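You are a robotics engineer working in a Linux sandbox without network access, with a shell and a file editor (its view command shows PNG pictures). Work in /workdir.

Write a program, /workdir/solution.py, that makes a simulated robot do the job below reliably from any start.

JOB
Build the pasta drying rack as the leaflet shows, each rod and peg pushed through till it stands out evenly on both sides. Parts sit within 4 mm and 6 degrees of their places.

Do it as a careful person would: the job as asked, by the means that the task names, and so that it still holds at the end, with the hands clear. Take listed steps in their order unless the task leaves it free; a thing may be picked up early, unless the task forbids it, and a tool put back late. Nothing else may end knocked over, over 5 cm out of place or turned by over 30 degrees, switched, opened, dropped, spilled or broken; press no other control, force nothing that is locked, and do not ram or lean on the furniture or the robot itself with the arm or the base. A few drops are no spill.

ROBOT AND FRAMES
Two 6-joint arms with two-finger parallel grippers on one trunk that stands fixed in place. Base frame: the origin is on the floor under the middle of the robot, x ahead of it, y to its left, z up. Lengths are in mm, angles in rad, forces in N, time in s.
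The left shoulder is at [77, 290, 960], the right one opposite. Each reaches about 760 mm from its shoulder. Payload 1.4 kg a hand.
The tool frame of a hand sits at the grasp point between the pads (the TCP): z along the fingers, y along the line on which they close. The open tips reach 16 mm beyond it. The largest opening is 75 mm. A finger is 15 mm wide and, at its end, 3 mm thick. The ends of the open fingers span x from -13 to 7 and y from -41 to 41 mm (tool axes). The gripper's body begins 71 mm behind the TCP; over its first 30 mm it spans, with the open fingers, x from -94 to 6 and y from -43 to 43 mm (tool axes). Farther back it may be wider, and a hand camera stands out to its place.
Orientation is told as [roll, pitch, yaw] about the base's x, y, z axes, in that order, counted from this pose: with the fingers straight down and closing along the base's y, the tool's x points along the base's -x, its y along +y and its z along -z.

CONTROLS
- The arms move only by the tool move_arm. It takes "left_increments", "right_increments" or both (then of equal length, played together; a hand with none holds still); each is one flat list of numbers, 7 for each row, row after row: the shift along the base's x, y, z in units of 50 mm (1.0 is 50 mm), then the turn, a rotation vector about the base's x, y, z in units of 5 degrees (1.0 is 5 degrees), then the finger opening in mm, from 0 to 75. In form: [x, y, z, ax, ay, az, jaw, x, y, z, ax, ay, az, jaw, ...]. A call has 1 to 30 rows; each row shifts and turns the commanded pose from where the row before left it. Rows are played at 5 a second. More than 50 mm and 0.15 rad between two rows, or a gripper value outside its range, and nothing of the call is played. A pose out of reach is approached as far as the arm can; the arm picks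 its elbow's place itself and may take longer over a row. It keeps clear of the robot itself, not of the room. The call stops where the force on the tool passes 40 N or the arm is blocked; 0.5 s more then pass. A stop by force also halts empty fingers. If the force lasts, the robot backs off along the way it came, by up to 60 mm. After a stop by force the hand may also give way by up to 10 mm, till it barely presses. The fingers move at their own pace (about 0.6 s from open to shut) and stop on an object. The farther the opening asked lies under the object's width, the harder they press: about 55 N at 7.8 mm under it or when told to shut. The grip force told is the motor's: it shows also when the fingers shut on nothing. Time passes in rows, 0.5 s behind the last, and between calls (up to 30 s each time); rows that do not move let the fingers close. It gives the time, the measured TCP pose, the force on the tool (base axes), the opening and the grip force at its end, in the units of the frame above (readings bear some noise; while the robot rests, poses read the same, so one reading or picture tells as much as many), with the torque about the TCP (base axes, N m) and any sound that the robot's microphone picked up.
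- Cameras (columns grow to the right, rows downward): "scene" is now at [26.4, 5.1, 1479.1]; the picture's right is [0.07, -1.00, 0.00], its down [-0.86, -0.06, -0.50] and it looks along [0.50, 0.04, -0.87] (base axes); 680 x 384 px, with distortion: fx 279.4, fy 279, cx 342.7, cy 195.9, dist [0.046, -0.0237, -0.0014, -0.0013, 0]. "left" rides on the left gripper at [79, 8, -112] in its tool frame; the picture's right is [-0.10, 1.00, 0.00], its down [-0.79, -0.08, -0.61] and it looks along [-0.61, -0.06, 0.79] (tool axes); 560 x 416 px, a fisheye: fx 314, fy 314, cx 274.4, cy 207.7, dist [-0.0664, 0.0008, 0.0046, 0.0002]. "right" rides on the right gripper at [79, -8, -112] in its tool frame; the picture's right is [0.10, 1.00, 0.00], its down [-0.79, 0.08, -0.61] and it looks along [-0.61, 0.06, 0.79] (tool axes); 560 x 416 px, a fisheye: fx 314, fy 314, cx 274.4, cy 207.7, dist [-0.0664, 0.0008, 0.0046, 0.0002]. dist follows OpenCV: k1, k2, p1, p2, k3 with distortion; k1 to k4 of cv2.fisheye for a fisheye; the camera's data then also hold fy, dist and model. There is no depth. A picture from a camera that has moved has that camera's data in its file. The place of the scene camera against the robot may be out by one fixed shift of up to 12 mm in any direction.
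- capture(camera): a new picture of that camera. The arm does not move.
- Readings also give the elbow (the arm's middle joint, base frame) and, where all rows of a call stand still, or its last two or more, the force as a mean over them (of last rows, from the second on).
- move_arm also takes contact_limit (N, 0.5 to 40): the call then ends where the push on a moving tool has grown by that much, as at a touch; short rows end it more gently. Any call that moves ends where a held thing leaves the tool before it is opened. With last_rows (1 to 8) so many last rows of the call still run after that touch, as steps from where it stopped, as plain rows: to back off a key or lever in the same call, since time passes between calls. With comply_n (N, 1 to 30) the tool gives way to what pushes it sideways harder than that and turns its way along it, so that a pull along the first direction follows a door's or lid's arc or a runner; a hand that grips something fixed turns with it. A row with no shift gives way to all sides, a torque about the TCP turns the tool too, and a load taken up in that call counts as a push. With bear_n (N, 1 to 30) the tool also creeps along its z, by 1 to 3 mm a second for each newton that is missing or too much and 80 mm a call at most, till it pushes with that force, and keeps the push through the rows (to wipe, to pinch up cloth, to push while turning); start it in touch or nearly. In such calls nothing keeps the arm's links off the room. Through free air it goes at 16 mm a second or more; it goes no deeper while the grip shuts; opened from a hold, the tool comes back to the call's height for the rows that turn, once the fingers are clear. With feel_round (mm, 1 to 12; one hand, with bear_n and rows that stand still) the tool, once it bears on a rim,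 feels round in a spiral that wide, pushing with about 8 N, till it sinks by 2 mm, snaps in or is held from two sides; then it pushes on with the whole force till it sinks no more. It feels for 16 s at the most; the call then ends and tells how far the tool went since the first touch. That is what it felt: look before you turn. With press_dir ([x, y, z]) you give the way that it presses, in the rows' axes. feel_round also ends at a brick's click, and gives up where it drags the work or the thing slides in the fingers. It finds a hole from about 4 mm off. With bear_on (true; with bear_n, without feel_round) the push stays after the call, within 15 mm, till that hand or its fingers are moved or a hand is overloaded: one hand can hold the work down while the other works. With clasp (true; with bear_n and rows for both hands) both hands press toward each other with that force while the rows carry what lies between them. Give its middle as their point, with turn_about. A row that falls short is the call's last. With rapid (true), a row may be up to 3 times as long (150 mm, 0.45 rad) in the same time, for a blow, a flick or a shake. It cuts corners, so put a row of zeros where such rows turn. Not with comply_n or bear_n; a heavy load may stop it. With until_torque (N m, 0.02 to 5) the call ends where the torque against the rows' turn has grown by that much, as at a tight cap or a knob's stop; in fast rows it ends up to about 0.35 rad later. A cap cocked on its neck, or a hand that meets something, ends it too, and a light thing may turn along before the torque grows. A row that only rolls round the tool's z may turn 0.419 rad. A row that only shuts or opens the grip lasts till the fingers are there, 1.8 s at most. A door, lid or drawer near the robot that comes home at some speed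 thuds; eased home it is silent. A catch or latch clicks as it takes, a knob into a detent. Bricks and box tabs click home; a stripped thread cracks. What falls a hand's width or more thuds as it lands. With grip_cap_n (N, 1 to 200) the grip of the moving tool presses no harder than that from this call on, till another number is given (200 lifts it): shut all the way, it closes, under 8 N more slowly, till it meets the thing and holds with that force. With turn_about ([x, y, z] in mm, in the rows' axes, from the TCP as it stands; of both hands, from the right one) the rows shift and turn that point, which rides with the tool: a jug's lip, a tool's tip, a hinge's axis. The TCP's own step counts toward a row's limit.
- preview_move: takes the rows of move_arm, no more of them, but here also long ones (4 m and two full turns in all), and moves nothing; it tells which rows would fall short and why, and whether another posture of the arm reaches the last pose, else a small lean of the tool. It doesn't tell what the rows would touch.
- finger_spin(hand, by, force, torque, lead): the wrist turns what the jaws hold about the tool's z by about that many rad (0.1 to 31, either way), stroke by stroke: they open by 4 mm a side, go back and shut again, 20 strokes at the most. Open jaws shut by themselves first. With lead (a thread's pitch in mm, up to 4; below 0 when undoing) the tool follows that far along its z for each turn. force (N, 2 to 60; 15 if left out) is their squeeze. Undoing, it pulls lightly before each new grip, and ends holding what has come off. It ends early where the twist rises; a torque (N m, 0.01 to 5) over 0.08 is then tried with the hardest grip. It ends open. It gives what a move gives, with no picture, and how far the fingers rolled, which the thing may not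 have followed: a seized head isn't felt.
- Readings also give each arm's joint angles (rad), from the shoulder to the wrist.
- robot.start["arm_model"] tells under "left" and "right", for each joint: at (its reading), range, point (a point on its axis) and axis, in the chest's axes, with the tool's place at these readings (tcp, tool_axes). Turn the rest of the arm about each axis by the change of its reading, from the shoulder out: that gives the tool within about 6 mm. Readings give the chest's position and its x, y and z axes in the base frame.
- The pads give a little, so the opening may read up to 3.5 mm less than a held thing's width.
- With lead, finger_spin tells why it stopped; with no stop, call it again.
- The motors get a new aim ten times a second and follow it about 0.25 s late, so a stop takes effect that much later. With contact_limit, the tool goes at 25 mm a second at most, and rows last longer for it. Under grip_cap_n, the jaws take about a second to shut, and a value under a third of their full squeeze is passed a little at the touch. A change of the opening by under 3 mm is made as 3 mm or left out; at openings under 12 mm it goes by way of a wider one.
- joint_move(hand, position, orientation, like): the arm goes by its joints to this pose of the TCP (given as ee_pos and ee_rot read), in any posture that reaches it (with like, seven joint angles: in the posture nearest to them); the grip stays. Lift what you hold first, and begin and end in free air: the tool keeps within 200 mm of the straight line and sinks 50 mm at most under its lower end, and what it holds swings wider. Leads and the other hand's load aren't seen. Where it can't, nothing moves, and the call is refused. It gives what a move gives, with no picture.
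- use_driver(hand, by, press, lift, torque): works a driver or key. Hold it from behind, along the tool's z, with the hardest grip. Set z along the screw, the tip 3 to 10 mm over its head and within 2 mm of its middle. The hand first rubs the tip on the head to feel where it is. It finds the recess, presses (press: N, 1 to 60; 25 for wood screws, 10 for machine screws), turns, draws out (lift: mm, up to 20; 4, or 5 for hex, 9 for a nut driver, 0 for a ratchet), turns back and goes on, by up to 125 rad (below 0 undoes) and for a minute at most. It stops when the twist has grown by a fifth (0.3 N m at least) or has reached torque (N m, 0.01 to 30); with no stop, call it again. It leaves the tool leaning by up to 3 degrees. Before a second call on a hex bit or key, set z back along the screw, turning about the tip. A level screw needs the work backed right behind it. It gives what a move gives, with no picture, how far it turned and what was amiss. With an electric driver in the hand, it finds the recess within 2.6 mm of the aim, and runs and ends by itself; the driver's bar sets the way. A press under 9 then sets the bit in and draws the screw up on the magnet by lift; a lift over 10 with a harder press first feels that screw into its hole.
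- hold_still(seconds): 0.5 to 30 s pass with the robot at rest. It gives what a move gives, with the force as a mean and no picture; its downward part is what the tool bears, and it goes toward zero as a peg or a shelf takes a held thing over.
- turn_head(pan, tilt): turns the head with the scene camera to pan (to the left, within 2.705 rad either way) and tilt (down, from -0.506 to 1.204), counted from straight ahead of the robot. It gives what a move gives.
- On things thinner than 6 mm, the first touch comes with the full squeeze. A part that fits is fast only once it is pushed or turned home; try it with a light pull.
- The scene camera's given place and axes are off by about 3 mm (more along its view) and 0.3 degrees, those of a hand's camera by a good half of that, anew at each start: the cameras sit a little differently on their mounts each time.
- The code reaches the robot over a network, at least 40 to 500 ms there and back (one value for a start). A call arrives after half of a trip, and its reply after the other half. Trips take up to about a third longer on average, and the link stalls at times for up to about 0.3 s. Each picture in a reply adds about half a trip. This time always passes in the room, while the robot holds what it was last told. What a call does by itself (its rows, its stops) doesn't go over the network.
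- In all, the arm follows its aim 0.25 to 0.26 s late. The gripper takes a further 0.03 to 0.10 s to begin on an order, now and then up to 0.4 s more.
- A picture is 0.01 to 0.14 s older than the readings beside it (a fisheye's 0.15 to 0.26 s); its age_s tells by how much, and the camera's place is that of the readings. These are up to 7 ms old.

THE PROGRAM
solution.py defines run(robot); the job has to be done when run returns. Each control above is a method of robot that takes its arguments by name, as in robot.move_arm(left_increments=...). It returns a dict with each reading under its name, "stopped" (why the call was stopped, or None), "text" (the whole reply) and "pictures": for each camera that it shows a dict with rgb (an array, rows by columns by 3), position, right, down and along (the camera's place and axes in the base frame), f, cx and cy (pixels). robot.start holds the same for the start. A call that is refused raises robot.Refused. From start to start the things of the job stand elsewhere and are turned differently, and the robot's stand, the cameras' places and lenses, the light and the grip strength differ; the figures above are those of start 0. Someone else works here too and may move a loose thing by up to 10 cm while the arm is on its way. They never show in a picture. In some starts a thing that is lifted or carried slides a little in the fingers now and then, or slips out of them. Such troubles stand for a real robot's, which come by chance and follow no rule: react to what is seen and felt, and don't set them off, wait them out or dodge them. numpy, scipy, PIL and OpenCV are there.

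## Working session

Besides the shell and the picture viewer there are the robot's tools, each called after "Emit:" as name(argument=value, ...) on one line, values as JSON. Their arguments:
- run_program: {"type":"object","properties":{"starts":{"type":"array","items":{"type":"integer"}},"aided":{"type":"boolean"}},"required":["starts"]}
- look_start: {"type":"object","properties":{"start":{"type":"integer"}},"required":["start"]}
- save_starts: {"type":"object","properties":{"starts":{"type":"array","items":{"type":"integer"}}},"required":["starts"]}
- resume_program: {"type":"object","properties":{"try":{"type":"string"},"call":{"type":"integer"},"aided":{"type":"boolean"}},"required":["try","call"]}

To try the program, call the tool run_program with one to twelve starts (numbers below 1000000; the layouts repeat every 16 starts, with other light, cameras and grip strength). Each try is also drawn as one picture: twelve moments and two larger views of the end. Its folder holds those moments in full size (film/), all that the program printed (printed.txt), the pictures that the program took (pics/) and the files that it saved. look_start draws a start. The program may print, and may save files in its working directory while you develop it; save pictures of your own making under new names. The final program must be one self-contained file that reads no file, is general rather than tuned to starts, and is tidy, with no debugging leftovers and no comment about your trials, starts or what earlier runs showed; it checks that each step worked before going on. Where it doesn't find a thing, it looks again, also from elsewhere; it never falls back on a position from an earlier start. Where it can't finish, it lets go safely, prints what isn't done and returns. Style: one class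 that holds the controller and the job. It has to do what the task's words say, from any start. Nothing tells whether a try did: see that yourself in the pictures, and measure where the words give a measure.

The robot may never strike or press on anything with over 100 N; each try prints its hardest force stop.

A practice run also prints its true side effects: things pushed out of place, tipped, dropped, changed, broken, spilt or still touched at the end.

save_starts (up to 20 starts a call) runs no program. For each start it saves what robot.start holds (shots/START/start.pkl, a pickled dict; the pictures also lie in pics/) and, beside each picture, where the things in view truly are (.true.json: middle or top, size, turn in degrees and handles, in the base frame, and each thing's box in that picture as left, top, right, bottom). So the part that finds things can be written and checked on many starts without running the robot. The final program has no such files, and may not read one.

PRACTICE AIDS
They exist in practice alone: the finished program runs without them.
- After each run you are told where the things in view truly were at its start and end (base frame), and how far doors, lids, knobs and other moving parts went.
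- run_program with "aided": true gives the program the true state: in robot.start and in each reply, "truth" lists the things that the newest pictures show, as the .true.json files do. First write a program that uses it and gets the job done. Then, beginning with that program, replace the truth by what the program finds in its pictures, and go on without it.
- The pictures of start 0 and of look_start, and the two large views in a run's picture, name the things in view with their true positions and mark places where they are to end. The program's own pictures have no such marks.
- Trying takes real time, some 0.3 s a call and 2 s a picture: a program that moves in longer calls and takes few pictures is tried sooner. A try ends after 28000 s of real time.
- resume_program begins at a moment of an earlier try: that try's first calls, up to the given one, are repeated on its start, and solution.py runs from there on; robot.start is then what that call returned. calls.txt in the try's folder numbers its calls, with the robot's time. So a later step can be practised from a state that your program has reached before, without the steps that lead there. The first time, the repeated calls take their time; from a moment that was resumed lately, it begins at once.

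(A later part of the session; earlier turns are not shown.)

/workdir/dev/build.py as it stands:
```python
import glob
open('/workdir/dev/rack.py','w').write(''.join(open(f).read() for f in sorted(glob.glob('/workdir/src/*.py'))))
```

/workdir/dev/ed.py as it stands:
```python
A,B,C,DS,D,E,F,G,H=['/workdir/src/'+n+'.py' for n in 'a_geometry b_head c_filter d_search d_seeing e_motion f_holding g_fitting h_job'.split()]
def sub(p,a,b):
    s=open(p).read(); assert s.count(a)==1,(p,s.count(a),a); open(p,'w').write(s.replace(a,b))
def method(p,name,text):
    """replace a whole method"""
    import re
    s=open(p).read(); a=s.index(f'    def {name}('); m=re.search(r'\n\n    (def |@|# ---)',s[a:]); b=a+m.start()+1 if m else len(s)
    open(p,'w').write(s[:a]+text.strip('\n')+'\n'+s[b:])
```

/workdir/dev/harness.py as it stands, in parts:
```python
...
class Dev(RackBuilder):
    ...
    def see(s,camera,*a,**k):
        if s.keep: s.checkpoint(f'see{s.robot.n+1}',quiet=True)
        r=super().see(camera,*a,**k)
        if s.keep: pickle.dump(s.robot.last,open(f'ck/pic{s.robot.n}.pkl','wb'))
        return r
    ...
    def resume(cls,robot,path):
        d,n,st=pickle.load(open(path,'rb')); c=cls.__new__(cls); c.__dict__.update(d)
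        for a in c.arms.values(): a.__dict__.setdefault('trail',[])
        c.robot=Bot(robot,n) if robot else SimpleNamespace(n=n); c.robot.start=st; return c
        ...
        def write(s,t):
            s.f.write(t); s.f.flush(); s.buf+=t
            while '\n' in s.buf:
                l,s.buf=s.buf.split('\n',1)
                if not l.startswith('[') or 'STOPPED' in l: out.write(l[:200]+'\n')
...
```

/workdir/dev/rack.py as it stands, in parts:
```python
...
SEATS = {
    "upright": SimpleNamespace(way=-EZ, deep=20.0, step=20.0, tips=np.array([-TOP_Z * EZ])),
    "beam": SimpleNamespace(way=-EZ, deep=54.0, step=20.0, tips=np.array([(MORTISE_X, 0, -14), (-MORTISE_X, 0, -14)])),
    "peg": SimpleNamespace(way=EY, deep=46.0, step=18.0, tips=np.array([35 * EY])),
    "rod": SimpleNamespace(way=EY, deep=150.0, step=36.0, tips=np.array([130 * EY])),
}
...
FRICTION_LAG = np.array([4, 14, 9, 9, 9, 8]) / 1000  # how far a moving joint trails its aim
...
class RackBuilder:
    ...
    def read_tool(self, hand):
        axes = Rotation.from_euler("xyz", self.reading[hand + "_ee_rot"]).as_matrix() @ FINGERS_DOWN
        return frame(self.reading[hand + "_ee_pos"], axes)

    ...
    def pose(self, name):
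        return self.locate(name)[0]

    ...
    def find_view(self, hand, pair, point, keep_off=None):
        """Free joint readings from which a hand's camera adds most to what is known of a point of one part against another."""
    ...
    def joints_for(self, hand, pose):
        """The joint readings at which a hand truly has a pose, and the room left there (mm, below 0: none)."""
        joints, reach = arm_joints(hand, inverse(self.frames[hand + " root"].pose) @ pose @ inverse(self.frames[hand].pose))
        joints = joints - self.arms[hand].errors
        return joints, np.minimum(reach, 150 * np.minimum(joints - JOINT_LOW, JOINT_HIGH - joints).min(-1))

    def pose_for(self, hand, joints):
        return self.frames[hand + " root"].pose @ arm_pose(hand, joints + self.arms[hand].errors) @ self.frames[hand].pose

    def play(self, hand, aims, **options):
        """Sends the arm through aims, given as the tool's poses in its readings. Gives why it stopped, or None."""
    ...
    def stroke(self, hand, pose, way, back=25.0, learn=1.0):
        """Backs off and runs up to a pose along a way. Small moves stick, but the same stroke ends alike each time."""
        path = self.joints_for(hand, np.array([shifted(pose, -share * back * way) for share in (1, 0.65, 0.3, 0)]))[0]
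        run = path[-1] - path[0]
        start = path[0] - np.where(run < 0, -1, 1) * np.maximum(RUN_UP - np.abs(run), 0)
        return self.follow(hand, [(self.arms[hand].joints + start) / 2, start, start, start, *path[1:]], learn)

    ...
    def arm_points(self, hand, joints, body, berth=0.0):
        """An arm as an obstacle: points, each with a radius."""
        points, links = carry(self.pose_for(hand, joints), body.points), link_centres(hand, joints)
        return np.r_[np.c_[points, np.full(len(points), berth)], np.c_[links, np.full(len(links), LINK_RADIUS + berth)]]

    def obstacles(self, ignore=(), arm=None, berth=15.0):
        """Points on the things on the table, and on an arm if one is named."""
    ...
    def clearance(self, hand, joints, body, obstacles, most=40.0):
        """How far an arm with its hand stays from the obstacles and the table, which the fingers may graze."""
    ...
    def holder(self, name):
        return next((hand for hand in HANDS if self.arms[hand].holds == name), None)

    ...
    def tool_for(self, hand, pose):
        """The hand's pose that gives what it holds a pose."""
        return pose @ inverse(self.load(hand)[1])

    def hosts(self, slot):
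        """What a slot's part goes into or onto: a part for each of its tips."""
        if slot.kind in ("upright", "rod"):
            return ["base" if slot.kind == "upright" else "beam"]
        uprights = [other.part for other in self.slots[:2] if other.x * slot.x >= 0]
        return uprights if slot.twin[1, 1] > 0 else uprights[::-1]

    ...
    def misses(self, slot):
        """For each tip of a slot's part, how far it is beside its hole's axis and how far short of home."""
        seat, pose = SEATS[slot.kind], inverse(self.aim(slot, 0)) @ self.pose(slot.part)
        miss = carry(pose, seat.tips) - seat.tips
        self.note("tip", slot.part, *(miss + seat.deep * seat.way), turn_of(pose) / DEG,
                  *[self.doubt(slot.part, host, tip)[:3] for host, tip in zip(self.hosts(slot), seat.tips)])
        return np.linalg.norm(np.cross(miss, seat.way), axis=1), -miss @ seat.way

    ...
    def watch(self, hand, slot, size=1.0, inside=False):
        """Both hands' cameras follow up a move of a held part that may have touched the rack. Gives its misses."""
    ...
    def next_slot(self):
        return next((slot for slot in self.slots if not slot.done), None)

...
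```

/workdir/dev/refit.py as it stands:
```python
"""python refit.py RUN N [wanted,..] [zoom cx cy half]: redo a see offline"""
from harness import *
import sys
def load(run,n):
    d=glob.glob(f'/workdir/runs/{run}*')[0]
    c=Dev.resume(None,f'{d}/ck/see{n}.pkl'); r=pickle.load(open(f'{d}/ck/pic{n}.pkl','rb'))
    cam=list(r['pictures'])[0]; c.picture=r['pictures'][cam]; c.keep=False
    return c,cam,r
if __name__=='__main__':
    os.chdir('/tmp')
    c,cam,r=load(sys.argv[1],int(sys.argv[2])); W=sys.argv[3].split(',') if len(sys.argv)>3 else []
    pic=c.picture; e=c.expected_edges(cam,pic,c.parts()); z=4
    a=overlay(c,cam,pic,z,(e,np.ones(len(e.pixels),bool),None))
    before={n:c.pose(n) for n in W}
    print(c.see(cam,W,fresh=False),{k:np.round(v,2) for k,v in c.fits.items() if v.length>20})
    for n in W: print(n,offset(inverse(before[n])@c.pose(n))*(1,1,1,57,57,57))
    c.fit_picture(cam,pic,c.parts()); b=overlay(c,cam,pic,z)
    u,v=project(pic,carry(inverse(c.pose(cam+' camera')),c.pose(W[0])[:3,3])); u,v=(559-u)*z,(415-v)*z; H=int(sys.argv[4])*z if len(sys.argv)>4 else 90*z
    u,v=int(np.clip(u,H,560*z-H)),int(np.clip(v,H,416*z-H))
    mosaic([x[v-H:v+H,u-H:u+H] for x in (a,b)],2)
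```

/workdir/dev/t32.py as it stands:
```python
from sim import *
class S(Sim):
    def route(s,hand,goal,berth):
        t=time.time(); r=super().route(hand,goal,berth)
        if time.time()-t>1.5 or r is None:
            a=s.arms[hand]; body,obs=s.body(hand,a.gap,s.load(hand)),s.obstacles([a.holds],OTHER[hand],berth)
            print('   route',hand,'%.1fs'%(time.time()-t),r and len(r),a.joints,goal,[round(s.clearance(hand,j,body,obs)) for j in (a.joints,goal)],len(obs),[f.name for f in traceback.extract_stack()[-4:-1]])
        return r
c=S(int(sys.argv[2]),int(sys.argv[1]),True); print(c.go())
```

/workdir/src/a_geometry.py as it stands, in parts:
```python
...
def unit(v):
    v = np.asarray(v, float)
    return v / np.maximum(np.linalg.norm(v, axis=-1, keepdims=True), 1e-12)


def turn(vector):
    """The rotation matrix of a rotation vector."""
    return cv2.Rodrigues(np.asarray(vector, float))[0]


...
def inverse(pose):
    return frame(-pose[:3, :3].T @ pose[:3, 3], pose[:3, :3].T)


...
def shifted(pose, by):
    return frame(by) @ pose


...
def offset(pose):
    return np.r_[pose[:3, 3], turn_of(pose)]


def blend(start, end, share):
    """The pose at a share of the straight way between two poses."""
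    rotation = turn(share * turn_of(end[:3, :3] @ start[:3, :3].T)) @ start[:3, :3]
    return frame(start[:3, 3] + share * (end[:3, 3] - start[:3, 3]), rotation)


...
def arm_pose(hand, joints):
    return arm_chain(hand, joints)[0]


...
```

```bash
cd /workdir/dev; export OMP_NUM_THREADS=1 OPENBLAS_NUM_THREADS=1; timeout 200 python -u t32.py 0 1 | cut -c1-220
```

```text
   0 grasp left upright 0 36 [-0. 10. -8.] [ 0.   -0.97  0.26]
   1 HANDOVER upright 0
   1 grasp right upright 0 22 [ 4.  0. 52.] [-0.87 -0.   -0.5 ]
   3 done upright 0
   4 grasp left upright 1 36 [-0. 10. -8.] [ 0.   -0.97  0.26]
   4 HANDOVER upright 1
   4 grasp right upright 1 36 [ 0. 11. 56.] [-0.   -0.87 -0.5 ]
   6 done upright 1
   7 grasp right beam 40 [-31.  -0.   8.] [ 0.64  0.   -0.77]
  12 done beam
  15 grasp right peg 0 10 [-0. -6. 10.] [ 0.    0.34 -0.94]
  21 grasp right peg 0 10 [ -0. -34.   9.] [ 0.    0.17 -0.98]
  24 done peg 0
  26 grasp right peg 1 10 [ 0.  0. 10.] [-0.   -0.34 -0.94]
   route left 3.4s 5 [ 0.66  0.05  1.6   1.29 -0.08  0.54] [-1.41  0.12  2.23 -0.1   1.02  0.26] [40, 30] 7488 ['sight', 'look', 'find_view']
   route left 4.7s 5 [ 0.66  0.05  1.6   1.29 -0.08  0.54] [-1.41  0.12  2.23 -0.1   1.02  0.26] [40, 30] 7488 ['sight', 'look', 'travel']
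  40 grasp right peg 1 10 [ -0. -32.   8.] [ 0.  0. -1.]
  44 done peg 1
  46 grasp right rod 0 12 [  -0. -107.    8.] [ 0.    0.26 -0.97]
  49 done rod 0
  50 grasp right rod 1 12 [  -0. -107.    8.] [ 0.    0.26 -0.97]
  54 done rod 1
  56 grasp right rod 2 12 [  -0. -107.    8.] [ 0.    0.26 -0.97]
  60 done rod 2
  62 grasp right rod 3 12 [  -0. -107.    8.] [ 0.    0.26 -0.97]
```

```bash
cd /workdir/dev; export OMP_NUM_THREADS=1 OPENBLAS_NUM_THREADS=1; cat > t37.py <<'EOF'
from refit import *
os.chdir('/tmp')
c,cam,r=load('028_start36',260); c.note=lambda *w:None; c.see(cam,[ 'peg 0'],fresh=False); slot=c.next_slot(); hand=c.holder(slot.part)
for h in HANDS: print(h,c.arms[h].joints,c.pose(h)[:3,3],c.pose(h)[:3,2],c.arms[h].gap)
print(c.pose(slot.part)[:3,3])
seat, body = SEATS[slot.kind], c.body(hand, c.arms[hand].gap, c.load(hand))
tools = np.array([c.tool_for(hand, c.aim(slot, short)) for short in (seat.deep + 10, seat.deep / 2, -10)])
keep_off = np.vstack([c.arm_points(hand, joints, body, 15) for joints in c.joints_for(hand, tools)[0]])
R=c.route
def route(h,goal,berth,*a):
    t=time.time(); r=R(h,goal,berth,*a); a=c.arms[h]; body,obs=c.body(h,a.gap,c.load(h)),c.obstacles([a.holds],OTHER[h],berth)
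    print('route',goal,c.pose_for(h,goal)[:3,3],r and len(r),'%.1f'%(time.time()-t),[round(c.clearance(h,j,body,obs)) for j in (a.joints,goal)]); return r
c.route=route
V=c.view_doubt; n=[0]
def vd(*a): n[0]+=1; return V(*a)
c.view_doubt=vd
try: c.find_view(OTHER[hand],[slot.part,c.hosts(slot)[0]],seat.tips[0],keep_off)
except Trouble as e: print(e)
print(n)
EOF
python t37.py
```

```text
left [-0.75  0.97  1.14 -0.09  1.1   1.16] [595.24  32.29 968.63] [ 0.89  0.4  -0.19] 8.2
right [-0.65  0.09  1.53  1.34  0.13 -0.55] [ 298.46 -480.26 1024.98] [ 0.18  0.   -0.98] 22.1
[594.38  69.6  966.82]
the right hand has no place to look from
[0]
```

```bash
cd /workdir/dev; cat t18.py; python t18.py 028_start36 208 246 2>&1 | cut -c1-220
```

```text
from refit import *
import sys
run=sys.argv[1]
d=glob.glob(f'/workdir/runs/{run}*')[0]
ns=sorted(int(os.path.basename(f)[3:-4]) for f in glob.glob(d+'/ck/see*.pkl'))
b0=None
for n in ns:
    if not int(sys.argv[2])<=n<=int(sys.argv[3]): continue
    c=Dev.resume(None,f'{d}/ck/see{n}.pkl'); c.note=lambda *w:None
    b=c.pose('base'); b0=b if b0 is None else b0
    s=''
    for h in HANDS:
        if c.arms[h].holds:
            k,p=c.load(h); sl=c.next_slot()
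            try:
                t=inverse(c.aim(sl,0))@c.pose(h)
                s+=f"{h[0]} {c.arms[h].holds} gap {c.arms[h].gap} sq {c.arms[h].squeeze} out-of-pad {np.arcsin(p[1,1])/DEG:.1f} hand-yaw {np.arcsin(t[1,1])/DEG:.1f} lean {np.arctan2(t[1,2],-t[2,2])/DEG:.1f} tcp {t[:3,3].round(1)} inhand {inverse(p)[:3,3].round(1)} F {np.round(c.reading[h+'_force'],1)}"
            except Exception as e: s+=str(e)
    print(n,'base',(offset(inverse(b0)@b)*(1,1,1,57,57,57)).round(1)[[0,1,3,5]],s)
209 base [0. 0. 0. 0.] r peg 0 gap 8.2 sq 200 out-of-pad 0.1 hand-yaw 0.0 lean 12.8 tcp [ -0.4 -69.9   5. ] inhand [ -0.1 -35.3   8.1] F [-3.5 -0.2  1.1]
211 base [ 0. -0.  0. -0.] r peg 0 gap 8.2 sq 200 out-of-pad 0.5 hand-yaw 0.0 lean 12.8 tcp [ -0.7 -69.3   4.7] inhand [ -0.1 -35.3   8.9] F [-3.3 -1.2  1. ]
213 base [ 0.1 -0.2 -0.  -0. ] r peg 0 gap 8.6 sq 200 out-of-pad 0.5 hand-yaw 0.0 lean 12.9 tcp [ -0.3 -69.2   4.6] inhand [ -0.  -35.2   8.4] F [-2.3 -1.3  0.3]
215 base [ 0.2 -0.2 -0.  -0. ] r peg 0 gap 8.6 sq 200 out-of-pad 0.5 hand-yaw 0.0 lean 12.9 tcp [ -0.3 -69.2   4.5] inhand [ -0.  -35.7   8. ] F [-2.1 -1.9  0.8]
219 base [ 0.3  0.1 -0.  -0.1] r peg 0 gap 8.9 sq 8 out-of-pad 0.5 hand-yaw 0.4 lean 9.9 tcp [ -0.  -54.8   8.2] inhand [ -0.  -35.9   7.9] F [-2.1 -1.9  1.1]
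220 base [-0.1  0.1 -0.1 -0. ] r peg 0 gap 8.9 sq 8 out-of-pad 0.3 hand-yaw 0.3 lean 9.8 tcp [ -0.  -55.1   8.2] inhand [ -0.  -36.3   7.6] F [-2.1 -1.9  1.1]
222 base [ 0.3  0.1 -0.1  0. ] r peg 0 gap 8.9 sq 8 out-of-pad -0.4 hand-yaw 0.0 lean 9.9 tcp [  0.5 -47.3   7.3] inhand [  0.1 -38.    7.1] F [-2.7 -2.1 -0.5]
223 base [ 0.1 -0.1 -0.2  0. ] r peg 0 gap 8.9 sq 8 out-of-pad -0.4 hand-yaw -1.0 lean 10.0 tcp [ -0.5 -50.7   7.7] inhand [  0.  -37.8   7.1] F [-2.7 -2.1 -0.5]
225 base [ 0.7 -0.1 -0.1  0. ] r peg 0 gap 8.9 sq 8 out-of-pad -0.2 hand-yaw 0.4 lean 8.7 tcp [  0.4 -41.6   7. ] inhand [  0.1 -37.7   6.9] F [-3.7 -3.8  1.5]
226 base [ 0.3 -0.  -0.2  0. ] r peg 0 gap 8.9 sq 8 out-of-pad -0.4 hand-yaw -1.6 lean 9.4 tcp [ -1.2 -48.6   7.4] inhand [  0.  -37.6   7.1] F [-3.7 -3.8  1.5]
228 base [ 0.3  0.2 -0.2  0.1] r peg 0 gap 9.2 sq 8 out-of-pad -0.0 hand-yaw -0.1 lean 10.3 tcp [ -0.  -55.    5.7] inhand [  0.  -37.5   7.2] F [-0.8  0.  -0.8]
229 base [-0.1  0.1 -0.1  0.1] r peg 0 gap 9.2 sq 8 out-of-pad 0.2 hand-yaw 0.4 lean 10.4 tcp [  0.  -52.8   5.7] inhand [  0.1 -37.7   7.1] F [-0.8  0.  -0.8]
231 base [-0.1 -0.1 -0.1  0. ] r peg 0 gap 8.9 sq 8 out-of-pad 1.6 hand-yaw 0.3 lean 9.1 tcp [ -0.8 -43.5   6.9] inhand [  0.1 -36.7   7.7] F [-2.5 -3.5  1.3]
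232 base [-0.4 -0.1 -0.1  0. ] r peg 0 gap 8.9 sq 8 out-of-pad 1.7 hand-yaw -0.2 lean 9.2 tcp [ -1.4 -45.2   7. ] inhand [  0.1 -36.7   7.8] F [-2.5 -3.5  1.3]
233 base [-0.2  0.1 -0.1  0. ] r peg 0 gap 8.9 sq 8 out-of-pad 0.4 hand-yaw -0.2 lean 9.0 tcp [ -1.  -48.7   6.8] inhand [  0.1 -35.8   7.6] F [-2.5 -3.5  1.3]
235 base [-0.5  0.1 -0.1 -0. ] r peg 0 gap 9.2 sq 8 out-of-pad 0.3 hand-yaw 0.1 lean 10.2 tcp [ -0.1 -53.8   5.9] inhand [  0.1 -35.7   7.8] F [2.4 1.2 0. ]
236 base [-0.3  0.2 -0.1 -0. ] r peg 0 gap 9.2 sq 8 out-of-pad 0.3 hand-yaw 0.6 lean 10.2 tcp [  0.4 -52.1   5.8] inhand [  0.1 -35.7   7.7] F [2.4 1.2 0. ]
237 base [-0.2 -0.1 -0.1 -0. ] r peg 0 gap 9.2 sq 8 out-of-pad 1.1 hand-yaw 0.7 lean 10.3 tcp [ -0.9 -48.7   6.3] inhand [  0.1 -34.8   8.2] F [2.4 1.2 0. ]
239 base [-0.2 -0.1 -0.1 -0. ] r peg 0 gap 8.9 sq 8 out-of-pad 1.8 hand-yaw 0.4 lean 9.3 tcp [ -1.  -43.    6.7] inhand [  0.1 -34.7   8.2] F [-4.4 -3.4  1.5]
240 base [-0.1  0.  -0.1  0.1] r peg 0 gap 8.9 sq 8 out-of-pad 1.5 hand-yaw -0.1 lean 9.3 tcp [ -1.2 -45.1   7. ] inhand [  0.1 -34.6   8.4] F [-4.4 -3.4  1.5]
242 base [-0.1  0.2 -0.1  0. ] r peg 0 gap 9.2 sq 8 out-of-pad 0.4 hand-yaw -0.1 lean 10.3 tcp [ -0.3 -54.4   6.3] inhand [  0.1 -34.8   8.5] F [ 2.9  1.9 -0.3]
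243 base [-0.2  0.2 -0.   0.1] r peg 0 gap 9.2 sq 8 out-of-pad 0.3 hand-yaw 0.7 lean 10.0 tcp [  0.6 -51.5   6.2] inhand [  0.1 -34.7   8.4] F [ 2.9  1.9 -0.3]
244 base [-0.1 -0.1 -0.   0.1] r peg 0 gap 9.2 sq 8 out-of-pad 0.9 hand-yaw 0.7 lean 10.2 tcp [ -0.7 -48.1   6.5] inhand [  0.1 -34.7   8.6] F [ 2.9  1.9 -0.3]
```

```bash
cd /workdir; for r in 028_start37 028_start41 028_start38; do echo == $r; grep -v "see \(left\|right\)" runs/$r/log.txt | awk '/closed upright/{p=1} p{print} /DONE upright/{exit}' | cut -c1-120 | uniq; done
```

```text
== 028_start37
[34] closed upright 0 35.4
[41] sight ['upright 0', 'base'] [] [0.71 0.37 0.47]
[44] sight ['upright 0', 'base'] [] [0.21 0.16 0.22]
[47] tip upright 0 [-0.49  3.89 -0.09] [0.8  0.55 0.79] [0.33 0.32 0.25]
[50] tip upright 0 [-1.15 -0.56 -0.89] [-0.25  0.24 -0.05] [0.33 0.35 0.23]
[53] tip upright 0 [-0.29  0.26 -1.81] [0.1  0.11 0.24] [0.31 0.32 0.21]
[56] tip upright 0 [ 0.4  -0.5  -3.01] [-0.19 -0.35 -0.15] [0.4  0.43 0.25]
[59] tip upright 0 [ 1.19 -1.09 -0.91] [-0.18 -0.17 -0.01] [0.33 0.34 0.22]
[62] tip upright 0 [ 0.69 -0.03 -0.95] [-0.06 -0.03 -0.26] [0.32 0.34 0.22]
[65] tip upright 0 [  0.3    0.26 -10.6 ] [-0.05 -0.08  0.14] [0.42 0.43 0.24]
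[68] tip upright 0 [  0.42  -0.26 -20.  ] [-0.12 -0.23  0.12] [0.23 0.26 0.25]
[68] drive -4.0 0.0 0.0044639294591206635
[68] tip upright 0 [  0.42  -0.26 -20.  ] [-0.12 -0.23  0.12] [0.23 0.26 0.25]
[70] tip upright 0 [  0.42  -0.26 -20.  ] [-0.12 -0.23  0.12] [0.23 0.26 0.25]
[71] inspect upright 0 [] [  0.83 909.76   0.  ]
[72] inspect upright 0 [] [  0.87 629.47   0.  ]
[72] tip upright 0 [  0.5   -0.17 -19.92] [-0.02 -0.04  0.2 ] [0.25 0.27 0.27]
[72] DONE upright 0 t=161 real=110
== 028_start41
[31] closed upright 1 35.4
[39] grasp upright 1 25 [ 1.06 -1.84 -0.69]
[40] grasp upright 1 0 [ 0.63 -0.24  1.19]
[41] closed upright 1 21.6
[50] sight ['upright 1', 'base'] [] [0.62 1.62 1.18]
[52] sight ['upright 1', 'base'] [] [0.16 0.51 0.44]
[54] sight ['upright 1', 'base'] [] [0.14 0.38 0.38]
[57] tip upright 1 [1.35 4.01 1.72] [ 0.78 -0.59  0.06] [0.43 0.71 0.37]
[60] tip upright 1 [-3.39 -1.67  1.18] [-0.37  0.71  0.07] [0.47 0.76 0.36]
[63] tip upright 1 [ 1.05 -0.95 -0.96] [-0.09  0.09 -0.16] [0.49 0.77 0.37]
[66] tip upright 1 [ 0.05 -1.44 -1.11] [-0.3  -0.11 -0.22] [0.49 0.76 0.35]
[69] tip upright 1 [-0.38  0.38 -0.39] [ 0.19  0.02 -0.25] [0.48 0.74 0.34]
[72] tip upright 1 [ 0.24 -0.77 -1.99] [-0.02 -0.31 -0.11] [0.58 0.81 0.4 ]
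[75] tip upright 1 [-3.03 -0.21  1.6 ] [-0.22  0.27  0.27] [0.52 0.77 0.35]
[78] tip upright 1 [-1.29  0.48  1.4 ] [-0.06  0.29 -0.17] [0.53 0.79 0.38]
[81] tip upright 1 [ 1.48 -0.98 -1.94] [-0.12 -0.27  0.03] [0.5  0.76 0.36]
[84] tip upright 1 [-2.03 -0.1   1.2 ] [-0.22  0.53 -0.03] [0.51 0.77 0.37]
[87] tip upright 1 [-1.85 -1.25  1.27] [-0.25  0.37  0.08] [0.5  0.76 0.36]
[90] tip upright 1 [ 1.12 -0.89 -2.54] [ 0.14 -0.27  0.18] [0.51 0.77 0.37]
[93] tip upright 1 [  0.67   0.27 -15.11] [ 0.17 -0.28 -0.07] [0.63 0.87 0.48]
[96] tip upright 1 [  0.01   0.02 -19.8 ] [-0.02 -0.   -0.08] [0.3  0.34 0.42]
[96] drive -4.0 0.0 0.1984538835980061
[96] tip upright 1 [  0.01   0.02 -19.8 ] [-0.02 -0.   -0.08] [0.3  0.34 0.42]
[98] tip upright 1 [  0.01   0.02 -19.8 ] [-0.02 -0.   -0.08] [0.3  0.34 0.42]
[99] inspect upright 1 [] [  0.94 693.57   0.  ]
[100] inspect upright 1 [] [  0.93 599.85   0.  ]
[100] tip upright 1 [  0.04  -0.01 -19.54] [ 0.08  0.03 -0.14] [0.29 0.33 0.43]
[100] DONE upright 1 t=208 real=140
== 028_start38
[27] closed upright 1 35.4
[35] grasp upright 1 25 [ 2.09 -2.22  0.45]
[36] grasp upright 1 0 [ 0.06  0.46 -0.5 ]
[37] closed upright 1 21.6
[47] sight ['upright 1', 'base'] [] [0.37 0.86 0.5 ]
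[49] sight ['upright 1', 'base'] [] [0.31 0.46 0.3 ]
[52] tip upright 1 [0.62 2.88 0.65] [ 0.63 -0.33 -0.39] [0.41 0.56 0.34]
[55] tip upright 1 [ 0.23 -0.7  -0.66] [-0.19  0.03 -0.11] [0.42 0.57 0.33]
[58] tip upright 1 [-0.8  -0.37 -1.8 ] [-0.11  0.25 -0.18] [0.53 0.64 0.4 ]
[61] tip upright 1 [-2.   -0.76  1.29] [-0.38  0.3   0.13] [0.46 0.59 0.34]
[64] tip upright 1 [ 0.25  0.09 -0.75] [ 0.1  -0.15  0.1 ] [0.44 0.58 0.34]
[67] tip upright 1 [ 0.33 -0.34 -1.63] [-0.12 -0.09 -0.52] [0.54 0.64 0.4 ]
[70] tip upright 1 [-2.66 -0.94  1.34] [-0.04  0.76 -0.07] [0.47 0.59 0.35]
[73] tip upright 1 [ 0.37 -0.28 -0.96] [-0.04 -0.24  0.13] [0.46 0.6  0.37]
[76] tip upright 1 [ 0.45 -0.43 -1.21] [-0.19 -0.03 -0.51] [0.55 0.66 0.42]
[79] tip upright 1 [-2.98 -4.51  1.95] [-0.49  0.59  0.25] [0.53 0.68 0.47]
[82] tip upright 1 [-0.99 -1.93  2.19] [-0.31  0.25  0.24] [0.52 0.7  0.49]
[85] tip upright 1 [-1.93 -0.69  2.71] [-0.09  0.4   0.13] [0.52 0.69 0.43]
[88] tip upright 1 [-0.62  1.81 -1.58] [ 0.11  0.15 -0.08] [0.53 0.72 0.42]
[91] tip upright 1 [-3.78 -2.7   1.01] [-0.26  1.25  0.1 ] [0.52 0.68 0.44]
[94] tip upright 1 [ 0.89  0.51 -5.26] [ 0.21 -0.14 -0.31] [0.52 0.69 0.49]
[97] tip upright 1 [  0.68   0.46 -14.88] [-0.   -0.19  0.  ] [0.61 0.78 0.54]
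[100] tip upright 1 [  0.15   0.13 -19.46] [-0.1  -0.02  0.05] [0.29 0.32 0.4 ]
[100] drive -4.0 0.0 0.5377222727206572
[100] tip upright 1 [  0.15   0.13 -19.46] [-0.1  -0.02  0.05] [0.29 0.32 0.4 ]
[102] tip upright 1 [  0.15   0.13 -19.46] [-0.1  -0.02  0.05] [0.29 0.32 0.4 ]
[103] inspect upright 1 [] [  0.91 510.3    0.  ]
[104] inspect upright 1 [] [  0.96 589.45   0.  ]
[104] tip upright 1 [  0.12  -0.09 -19.48] [-0.21  0.1  -0.14] [0.28 0.32 0.42]
[104] DONE upright 1 t=193 real=137
```

```bash
cd /workdir/dev && python - <<'EOF'
from ed import *
method(E,'line','''
    def line(self, hand, pose, step=12.0, learn=0.0, wiggle=0.0):
        """Moves the hand straight to a pose, by a step (mm) in each row; with a wiggle (mm), in a screw round that line."""
        start = self.pose(hand)
        change, way = offset(inverse(start) @ pose), unit(pose[:3, 3] - start[:3, 3])
        count = 1 + int(max(np.linalg.norm(change[:3]), 300 * np.linalg.norm(change[3:])) / step)
        aside = wiggle * unit(np.cross(way, self.random.normal(size=3)))
        poses = [shifted(blend(start, pose, k / count), turn(k * way) @ aside) for k in range(1, count)]
        path, room = self.joints_for(hand, np.array(poses + [pose]))
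        return self.follow(hand, path[:max(1, np.cumprod(room > -2).sum())], learn)
''')
method(E,'follow','''
    def follow(self, hand, path, learn=0.0):
        """Moves through joint readings, aiming ahead by the joints' friction. In free air, a share (learn)
        of what the arm misses at the end is made up for in later moves."""
        arm, aims = self.arms[hand], []
        for before, joints in zip([arm.joints, *path], path):
            arm.drag = np.clip(arm.drag + (joints - before) / 0.003, -1, 1)
            aims.append(arm_pose(hand, joints + FRICTION_LAG * arm.drag))
        stopped = self.play(hand, aims + aims[-1:] * 2)
        arm.command = blend(arm.command, arm_pose(hand, arm.joints + FRICTION_LAG * arm.drag), learn)
        return stopped
''')
EOF
python build.py; cat > ../solution.py <<'EOF'
import sys; sys.path.insert(0,'/workdir/dev')
from harness import *
@guarded
def run(robot):
    c=Dev.resume(robot,'/workdir/runs/028_start38/ck/see55.pkl'); c.keep=False; c.quiet=True
    slot=c.next_slot(); hand=c.holder(slot.part); seat=SEATS[slot.kind]
    c.see(hand,[slot.part])
    for trial in range(8):
        # set on the rim with a chosen error, then push
        err=1.3*np.array([np.cos(trial*2.4),np.sin(trial*2.4),0])
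        for attempt in range(6):
            aim=shifted(c.aim(slot,seat.deep-1.0),err)
            c.stroke(hand,c.tool_for(hand,aim),aim[:3,:3]@seat.way,learn=0.5)
            aside,short=c.watch(hand,slot,0.15)
            if aside.max()<2 and abs(short.min()-seat.deep)<1.9: break
        print('PUSH',trial,'wiggle',1.5*(trial%2==0))
        c.line(hand,c.tool_for(hand,c.aim(slot,seat.deep-20)),2,wiggle=1.5*(trial%2==0))
        print('F',c.reading[hand+'_force']); c.watch(hand,slot); print('base',c.pose('base')[:3,3])
        c.line(hand,c.tool_for(hand,c.aim(slot,seat.deep+12)),4); c.watch(hand,slot)
EOF
```

```text
(no output)
```

Emit:
resume_program(try="028_start38", call=54)

```text
start 38: the program ran to its end; ended at 251 s after 100 calls; force stops 0; side effects: stendi post is still touched; picture: runs/029_start38/film.png
truly, at the start (base frame, mm): rack base middle [557.0, -41.0, 751.0], turned 104.0 degrees; top beam middle [509.0, 122.0, 754.0], turned -81.0 degrees; upright middle [528.0, 214.0, 751.0], turned 5.0 degrees; locking peg middle [639.0, -253.0, 761.0], turned -97.0 degrees; upright middle [544.0, 313.0, 751.0], turned -11.0 degrees; locking peg middle [678.0, -257.0, 761.0], turned -97.0 degrees; drying rod middle [416.0, -336.0, 762.0], turned -92.0 degrees; drying rod middle [454.0, -337.0, 762.0], turned -92.0 degrees; drying rod middle [492.0, -339.0, 762.0], turned -92.0 degrees; drying rod middle [529.0, -340.0, 762.0], turned -92.0 degrees; drying rod middle [567.0, -341.0, 762.0], turned -92.0 degrees; rod rest middle [492.0, -339.0, 751.0], turned -92.0 degrees
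truly, at the end (base frame, mm): rack base middle [557.0, -41.0, 751.0], turned 104.0 degrees; top beam middle [509.0, 122.0, 754.0], turned -81.0 degrees; upright middle [666.0, -13.0, 885.0], turned -76.0 degrees; locking peg middle [639.0, -253.0, 761.0], turned -97.0 degrees; upright middle [544.0, 313.0, 751.0], turned -11.0 degrees; locking peg middle [678.0, -257.0, 761.0], turned -97.0 degrees; drying rod middle [416.0, -336.0, 762.0], turned -92.0 degrees; drying rod middle [454.0, -337.0, 762.0], turned -92.0 degrees; drying rod middle [492.0, -339.0, 762.0], turned -92.0 degrees; drying rod middle [529.0, -340.0, 762.0], turned -92.0 degrees; drying rod middle [567.0, -341.0, 762.0], turned -92.0 degrees; leaflet middle [887.0, -80.0, 873.0], turned -105.0 degrees; peg rest middle [659.0, -255.0, 750.0], turned -97.0 degrees; rod rest middle [492.0, -339.0, 751.0], turned -92.0 degrees
35 -0.26] [0.59 0.76 0.47]
[76] tip upright 1 [ 1.05  0.41 -1.03] [-0.12 -0.13 -0.03] [0.53 0.68 0.42]
PUSH 2 wiggle 1.5
F [-2.6, -1.6, -0.3]
[79] tip upright 1 [ -0.14   0.34 -19.55] [-0.01  0.11  0.13] [0.6  0.74 0.49]
base [558.26 -40.53 750.55]
[82] tip upright 1 [1.47 1.47 4.94] [ 0.07 -0.5  -0.38] [0.61 0.77 0.48]
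[85] tip upright 1 [-2.48 -0.35  1.26] [ 0.06  0.24 -0.16] [0.55 0.71 0.46]
[88] tip upright 1 [-1.99 -0.71  0.44] [-0.03  0.17  0.  ] [0.51 0.66 0.43]
[91] tip upright 1 [-0.11 -0.57 -1.76] [-0.04 -0.34 -0.01] [0.49 0.63 0.39]
PUSH 3 wiggle 0.0
F [-1.6, -1.5, 2.2]
[94] tip upright 1 [-0.39 -0.09 -2.29] [-0.24 -0.06 -0.28] [0.58 0.71 0.46]
base [558.64 -40.35 750.38]
[97] tip upright 1 [ 0.65 -1.23  5.04] [-0.05 -0.36  0.11] [0.6  0.75 0.47]
[100] tip upright 1 [ 0.12 -1.14 -0.07] [-0.2  -0.01  0.13] [0.52 0.68 0.43]
PUSH 4 wiggle 1.5
F [-1.9, -2.2, 1.2]
[103] tip upright 1 [  0.21  -0.   -19.27] [0.05 0.19 0.18] [0.59 0.73 0.49]
base [559.02 -40.75 750.18]
[106] tip upright 1 [0.44 1.05 6.28] [ 0.14 -0.34 -0.09] [0.62 0.79 0.52]
[109] tip upright 1 [-1.77  2.75  0.64] [-0.15  0.25 -0.27] [0.55 0.7  0.44]
[112] tip upright 1 [-0.56 -2.73  0.14] [-0.34  0.06  0.51] [0.54 0.7  0.48]
[115] tip upright 1 [-0.51  1.36 -1.92] [-0.04 -0.15  0.01] [0.54 0.71 0.47]
[118] tip upright 1 [-0.94  1.15 -2.2 ] [ 0.25 -0.13  0.06] [0.53 0.71 0.46]
[121] tip upright 1 [-0.79  1.06 -2.03] [ 0.11 -0.15  0.05] [0.51 0.67 0.42]
[124] tip upright 1 [ 0.28  0.99 -1.96] [-0.07 -0.33  0.01] [0.52 0.68 0.43]
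PUSH 5 wiggle 0.0
F [-4.2, -2.4, 2.5]
[127] tip upright 1 [-0.54  0.21 -2.37] [-0.28  0.37 -0.21] [0.61 0.77 0.51]
base [559.15 -40.72 749.85]
[130] tip upright 1 [0.63 0.91 5.07] [ 0.18 -0.21  0.31] [0.62 0.81 0.51]
[133] tip upright 1 [-0.83 -3.54  0.23] [-0.37  0.16  0.41] [0.56 0.73 0.47]
[136] tip upright 1 [-0.42  0.33 -1.1 ] [ 0.25 -0.1   0.07] [0.54 0.71 0.47]
PUSH 6 wiggle 1.5
F [-0.7, -0.9, 1.6]
[139] tip upright 1 [-1.7   0.17 -1.67] [-0.34  0.25 -0.62] [0.64 0.79 0.53]
base [559.14 -40.81 749.75]
[142] tip upright 1 [ 1.55 -0.55  4.88] [ 0.04 -0.38 -0.06] [0.59 0.73 0.47]
[145] tip upright 1 [ 0.28  0.6  -2.  ] [-0.02 -0.09 -0.18] [0.57 0.73 0.49]
[148] tip upright 1 [ 0.65  0.58 -1.4 ] [-0.17  0.02 -0.16] [0.56 0.72 0.47]
PUSH 7 wiggle 0.0
F [-4.9, -2.3, 2.5]
[151] tip upright 1 [ 0.07 -0.46 -1.53] [-0.29  0.16 -0.22] [0.6  0.72 0.47]
base [559.5  -40.66 749.63]
[154] tip upright 1 [-0.17  0.68  3.73] [ 0.02 -0.22 -0.02] [0.63 0.78 0.52]
real 107 s
```

```bash
cd /workdir; head -22 runs/029_start38/printed.txt | cut -c1-130
```

```text
[58] tip upright 1 [-1.75 -0.68 -0.16] [-0.19  0.18 -0.07] [0.42 0.56 0.34]
PUSH 0 wiggle 1.5
F [-0.6, 0.5, 3.7]
[61] tip upright 1 [-2.02  0.28 -1.76] [-0.13 -0.04 -0.22] [0.55 0.71 0.47]
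base [558.03 -40.55 750.82]
[64] tip upright 1 [ 1.41 -0.25  5.75] [ 0.19 -0.57  0.31] [0.54 0.7  0.41]
[67] tip upright 1 [-0.69 -0.66 -1.24] [0.14 0.16 0.08] [0.49 0.64 0.4 ]
PUSH 1 wiggle 0.0
F [-2.2, -2.1, 2.7]
[70] tip upright 1 [-1.62  0.3  -1.99] [-0.04  0.24 -0.13] [0.56 0.71 0.48]
base [558.43 -40.33 750.73]
[73] tip upright 1 [0.66 1.18 5.34] [ 0.17 -0.35 -0.26] [0.59 0.76 0.47]
[76] tip upright 1 [ 1.05  0.41 -1.03] [-0.12 -0.13 -0.03] [0.53 0.68 0.42]
PUSH 2 wiggle 1.5
F [-2.6, -1.6, -0.3]
[79] tip upright 1 [ -0.14   0.34 -19.55] [-0.01  0.11  0.13] [0.6  0.74 0.49]
base [558.26 -40.53 750.55]
[82] tip upright 1 [1.47 1.47 4.94] [ 0.07 -0.5  -0.38] [0.61 0.77 0.48]
[85] tip upright 1 [-2.48 -0.35  1.26] [ 0.06  0.24 -0.16] [0.55 0.71 0.46]
[88] tip upright 1 [-1.99 -0.71  0.44] [-0.03  0.17  0.  ] [0.51 0.66 0.43]
[91] tip upright 1 [-0.11 -0.57 -1.76] [-0.04 -0.34 -0.01] [0.49 0.63 0.39]
PUSH 3 wiggle 0.0
```

```bash
cd /workdir/dev && cat > ../solution.py <<'EOF'
import sys; sys.path.insert(0,'/workdir/dev')
from harness import *
@guarded
def run(robot):
    c=Dev.resume(robot,'/workdir/runs/028_start38/ck/see55.pkl'); c.keep=False; c.quiet=True
    slot=c.next_slot(); hand=c.holder(slot.part); seat=SEATS[slot.kind]; arm=c.arms[hand]
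    c.see(hand,[slot.part]); N=c.note; c.note=lambda *w:None
    for trial in range(10):
        err=1.3*np.array([np.cos(trial*2.4),np.sin(trial*2.4),0])
        for attempt in range(6):
            aim=shifted(c.aim(slot,seat.deep-1.0),err)
            c.stroke(hand,c.tool_for(hand,aim),aim[:3,:3]@seat.way,learn=0.5)
            aside,short=c.watch(hand,slot,0.15)
            if aside.max()<2.2 and abs(short.min()-seat.deep)<1.9: break
        print('PUSH',trial,aside,short)
        if trial%2==0:
            c.play(hand,[arm.command]*3,bear_n=8,feel_round=3,press_dir=[0,0,-1]); arm.command=c.read_tool(hand); arm.drag=np.zeros(6)
        else:
            c.line(hand,c.tool_for(hand,c.aim(slot,seat.deep-8)),2)
            c.line(hand,c.tool_for(hand,c.aim(slot,seat.deep-22)),0.8,wiggle=2.0)
        print('  F',c.reading[hand+'_force'],c.watch(hand,slot),'base',c.pose('base')[:3,3],c.reading['time_s'])
        c.line(hand,c.tool_for(hand,c.aim(slot,seat.deep+14)),4,1.0); c.watch(hand,slot)
EOF
```

```text
(no output)
```

Emit:
resume_program(try="028_start38", call=54)

```text
start 38: the program ran to its end; ended at 445 s after 215 calls; force stops 0; side effects: stendi post is still touched; picture: runs/030_start38/film.png
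truly, at the start (base frame, mm): rack base middle [557.0, -41.0, 751.0], turned 104.0 degrees; top beam middle [509.0, 122.0, 754.0], turned -81.0 degrees; upright middle [528.0, 214.0, 751.0], turned 5.0 degrees; locking peg middle [639.0, -253.0, 761.0], turned -97.0 degrees; upright middle [544.0, 313.0, 751.0], turned -11.0 degrees; locking peg middle [678.0, -257.0, 761.0], turned -97.0 degrees; drying rod middle [416.0, -336.0, 762.0], turned -92.0 degrees; drying rod middle [454.0, -337.0, 762.0], turned -92.0 degrees; drying rod middle [492.0, -339.0, 762.0], turned -92.0 degrees; drying rod middle [529.0, -340.0, 762.0], turned -92.0 degrees; drying rod middle [567.0, -341.0, 762.0], turned -92.0 degrees; rod rest middle [492.0, -339.0, 751.0], turned -92.0 degrees
truly, at the end (base frame, mm): rack base middle [540.0, -45.0, 751.0], turned 106.0 degrees; top beam middle [509.0, 122.0, 754.0], turned -81.0 degrees; upright middle [653.0, -8.0, 883.0], turned -75.0 degrees; locking peg middle [639.0, -253.0, 761.0], turned -97.0 degrees; upright middle [544.0, 313.0, 751.0], turned -11.0 degrees; locking peg middle [678.0, -257.0, 761.0], turned -97.0 degrees; drying rod middle [416.0, -336.0, 762.0], turned -92.0 degrees; drying rod middle [454.0, -337.0, 762.0], turned -92.0 degrees; drying rod middle [492.0, -339.0, 762.0], turned -92.0 degrees; drying rod middle [529.0, -340.0, 762.0], turned -92.0 degrees; drying rod middle [567.0, -341.0, 762.0], turned -92.0 degrees; leaflet middle [887.0, -80.0, 873.0], turned -105.0 degrees; peg rest middle [659.0, -255.0, 750.0], turned -97.0 degrees; rod rest middle [492.0, -339.0, 751.0], turned -92.0 degrees
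)) base [543.05 -44.14 746.67] 370.3
PUSH 7 [15.09] [20.31]
  F [0.5, 1.1, 8.2] (array([15.04]), array([20.24])) base [543.08 -44.28 746.49] 398.0
[224] TEXT right hand out of reach, approached as far as the arm can: row 1 (row 1: joint 4 at its end (1 is at the shoulder); short by 11.0 mm and 0.035 rad)
[227] TEXT right hand out of reach, approached as far as the arm can: row 1 (row 1: joint 4 at its end (1 is at the shoulder); short by 11.0 mm and 0.052 rad)
[230] TEXT right hand out of reach, approached as far as the arm can: row 1 (row 1: joint 4 at its end (1 is at the shoulder); short by 10.0 mm and 0.052 rad)
[233] TEXT right hand out of reach, approached as far as the arm can: row 1 (row 1: joint 4 at its end (1 is at the shoulder); short by 11.0 mm and 0.052 rad)
[236] TEXT right hand out of reach, approached as far as the arm can: row 1 (row 1: joint 4 at its end (1 is at the shoulder); short by 11.0 mm and 0.052 rad)
PUSH 8 [9.19] [24.03]
[239] TEXT right hand out of reach, approached as far as the arm can: row 3 (row 3: joint 4 at its end (1 is at the shoulder); short by 0.0 mm and 0.0 rad) / the right tool went since the first touch: [3.7, 1.0, -0.6]
  F [-0.6, -0.4, 9.2] (array([9.01]), array([23.71])) base [543.32 -44.28 746.29] 428.8
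[242] TEXT right hand out of reach, approached as far as the arm can: row 1 (row 1: joint 4 at its end (1 is at the shoulder); short by 4.0 mm and 0.017 rad)
[245] TEXT right hand out of reach, approached as far as the arm can: row 1 (row 1: joint 4 at its end (1 is at the shoulder); short by 10.0 mm and 0.052 rad)
[248] TEXT right hand out of reach, approached as far as the arm can: row 1 (row 1: joint 4 at its end (1 is at the shoulder); short by 9.0 mm and 0.052 rad)
[251] TEXT right hand out of reach, approached as far as the arm can: row 1 (row 1: joint 4 at its end (1 is at the shoulder); short by 10.0 mm and 0.052 rad)
[254] TEXT right hand out of reach, approached as far as the arm can: row 1 (row 1: joint 4 at its end (1 is at the shoulder); short by 10.0 mm and 0.052 rad)
[257] TEXT right hand out of reach, approached as far as the arm can: row 1 (row 1: joint 4 at its end (1 is at the shoulder); short by 9.0 mm and 0.052 rad)
[260] TEXT right hand out of reach, approached as far as the arm can: row 1 (row 1: joint 4 at its end (1 is at the shoulder); short by 9.0 mm and 0.052 rad)
PUSH 9 [9.21] [23.73]
  F [-0.7, -0.4, 7.9] (array([8.29]), array([24.04])) base [543.59 -44.43 746.27] 442.2
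real 268 s
```

```bash
cd /workdir; grep -v "out of reach" runs/030_start38/printed.txt | head -32 | cut -c1-230
```

```text
PUSH 0 [1.43] [19.92]
[59] TEXT the right tool went since the first touch: [-1.1, 0.1, -17.2]
  F [-1.6, -1.8, 4.4] (array([0.52]), array([0.91])) base [559.16 -40.59 750.64] 163.9
PUSH 1 [7.94] [6.06]
  F [-0.5, -0.6, 0.2] (array([6.22]), array([2.89])) base [558.85 -42.02 748.44] 195.4
PUSH 2 [1.19] [20.75]
[103] TEXT the right tool went since the first touch: [-0.5, -1.3, -0.1]
  F [0.9, -0.6, 5.5] (array([2.06]), array([-2.4])) base [554.23 -43.72 747.5 ] 233.9
PUSH 3 [5.9] [20.61]
  F [0.4, 0.7, 3.3] (array([19.44]), array([20.74])) base [545.9  -44.48 747.21] 267.2
PUSH 4 [2.18] [20.24]
[141] TEXT the right tool went since the first touch: [-1.6, -2.6, -0.1]
  F [4.0, 2.0, 4.1] (array([2.4]), array([1.68])) base [545.62 -44.8  747.14] 297.9
PUSH 5 [7.61] [4.41]
  F [-0.9, -0.8, 2.0] (array([5.13]), array([3.47])) base [546.24 -44.64 746.92] 327.1
PUSH 6 [2.29] [23.83]
[190] TEXT the right tool went since the first touch: [-0.5, 0.2, -0.5]
  F [-0.1, -1.7, 7.5] (array([18.52]), array([22.16])) base [543.05 -44.14 746.67] 370.3
PUSH 7 [15.09] [20.31]
  F [0.5, 1.1, 8.2] (array([15.04]), array([20.24])) base [543.08 -44.28 746.49] 398.0
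PUSH 8 [9.19] [24.03]
  F [-0.6, -0.4, 9.2] (array([9.01]), array([23.71])) base [543.32 -44.28 746.29] 428.8
PUSH 9 [9.21] [23.73]
  F [-0.7, -0.4, 7.9] (array([8.29]), array([24.04])) base [543.59 -44.43 746.27] 442.2
real 268 s
```

```bash
cd /workdir && python - <<'EOF'
s=open('solution.py').read()
a=s.index("        if trial%2==0:"); b=s.index("        print('  F'")
s=s[:a]+"""        c.line(hand,c.tool_for(hand,c.aim(slot,seat.deep-20)),0.9,wiggle=2.0 if trial%2 else 1.2)
"""+s[b:]
s=s.replace("seat.deep+14)),4,1.0)","seat.deep+12)),4)")
open('solution.py','w').write(s)
EOF
```

```text
(no output)
```

Emit:
resume_program(try="028_start38", call=54)

```text
start 38: the program ran to its end; ended at 301 s after 124 calls; force stops 0; side effects: stendi post is still touched; picture: runs/031_start38/film.png
truly, at the start (base frame, mm): rack base middle [557.0, -41.0, 751.0], turned 104.0 degrees; top beam middle [509.0, 122.0, 754.0], turned -81.0 degrees; upright middle [528.0, 214.0, 751.0], turned 5.0 degrees; locking peg middle [639.0, -253.0, 761.0], turned -97.0 degrees; upright middle [544.0, 313.0, 751.0], turned -11.0 degrees; locking peg middle [678.0, -257.0, 761.0], turned -97.0 degrees; drying rod middle [416.0, -336.0, 762.0], turned -92.0 degrees; drying rod middle [454.0, -337.0, 762.0], turned -92.0 degrees; drying rod middle [492.0, -339.0, 762.0], turned -92.0 degrees; drying rod middle [529.0, -340.0, 762.0], turned -92.0 degrees; drying rod middle [567.0, -341.0, 762.0], turned -92.0 degrees; rod rest middle [492.0, -339.0, 751.0], turned -92.0 degrees
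truly, at the end (base frame, mm): rack base middle [557.0, -41.0, 751.0], turned 104.0 degrees; top beam middle [509.0, 122.0, 754.0], turned -81.0 degrees; upright middle [664.0, -13.0, 885.0], turned -76.0 degrees; locking peg middle [639.0, -253.0, 761.0], turned -97.0 degrees; upright middle [544.0, 313.0, 751.0], turned -11.0 degrees; locking peg middle [678.0, -257.0, 761.0], turned -97.0 degrees; drying rod middle [416.0, -336.0, 762.0], turned -92.0 degrees; drying rod middle [454.0, -337.0, 762.0], turned -92.0 degrees; drying rod middle [492.0, -339.0, 762.0], turned -92.0 degrees; drying rod middle [529.0, -340.0, 762.0], turned -92.0 degrees; drying rod middle [567.0, -341.0, 762.0], turned -92.0 degrees; leaflet middle [887.0, -80.0, 873.0], turned -105.0 degrees; peg rest middle [659.0, -255.0, 750.0], turned -97.0 degrees; rod rest middle [492.0, -339.0, 751.0], turned -92.0 degrees
PUSH 0 [1.76] [19.33]
  F [-2.3, -2.3, 4.2] (array([1.29]), array([18.81])) base [558.84 -40.82 750.74] 155.4
PUSH 1 [0.77] [19.76]
  F [-0.3, -1.1, 1.9] (array([2.87]), array([19.82])) base [558.31 -40.6  750.68] 167.3
PUSH 2 [1.18] [18.54]
  F [-2.1, -1.2, 0.1] (array([0.57]), array([0.43])) base [558.65 -40.73 750.57] 178.7
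PUSH 3 [0.82] [19.59]
  F [-4.4, -2.4, 3.1] (array([1.4]), array([18.33])) base [558.98 -40.31 749.88] 194.2
PUSH 4 [1.22] [19.71]
  F [-2.7, -1.9, 1.3] (array([0.15]), array([0.48])) base [558.78 -40.82 749.16] 205.8
PUSH 5 [0.93] [18.12]
  F [1.7, 1.1, -0.5] (array([0.72]), array([-0.25])) base [558.6  -40.6  749.05] 224.3
PUSH 6 [2.] [19.53]
  F [0.5, 0.7, 1.7] (array([12.24]), array([19.74])) base [559.2  -40.88 749.  ] 240.0
PUSH 7 [0.8] [18.45]
  F [1.6, 1.2, 0.5] (array([0.55]), array([0.47])) base [559.07 -40.9  748.9 ] 254.7
PUSH 8 [1.63] [18.43]
  F [-1.8, -1.2, 2.0] (array([1.17]), array([18.94])) base [558.95 -40.66 748.49] 282.1
PUSH 9 [1.79] [20.46]
  F [1.3, 0.5, 1.3] (array([12.15]), array([20.67])) base [559.23 -40.92 748.32] 297.5
real 135 s
```

```bash
cd /workdir && python - <<'EOF'
s=open('solution.py').read()
a=s.index("        c.line(hand,c.tool_for(hand,c.aim(slot,seat.deep-20))"); b=s.index("        print('  F'")
s=s[:a]+"""        before=c.read_tool(hand); cmd=arm.command
        c.play(hand,[arm.command]*3,bear_n=8,feel_round=3,press_dir=[0,0,-1]); d=c.read_tool(hand)[:3,3]-before[:3,3]; arm.command=shifted(cmd,d)
        r0=c.read_tool(hand)[:3,3]; f0=c.reading[hand+'_force']; c.play(hand,[arm.command]*3); print('  moved',d,'cmd-read',cmd[:3,3]-before[:3,3],'then',c.read_tool(hand)[:3,3]-r0,f0)
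"""+s[b:]
s=s.replace("        c.line(hand,c.tool_for(hand,c.aim(slot,seat.deep+12)),4); c.watch(hand,slot)","""        for k in range(8):
            sh=c.misses(slot)[1].min()
            if sh>24: break
            c.line(hand,c.tool_for(hand,c.aim(slot,sh+12)),3,0.7); print('    out',c.watch(hand,slot))""")
s=s.replace("range(10)","range(7)")
open('solution.py','w').write(s)
EOF
```

```text
(no output)
```

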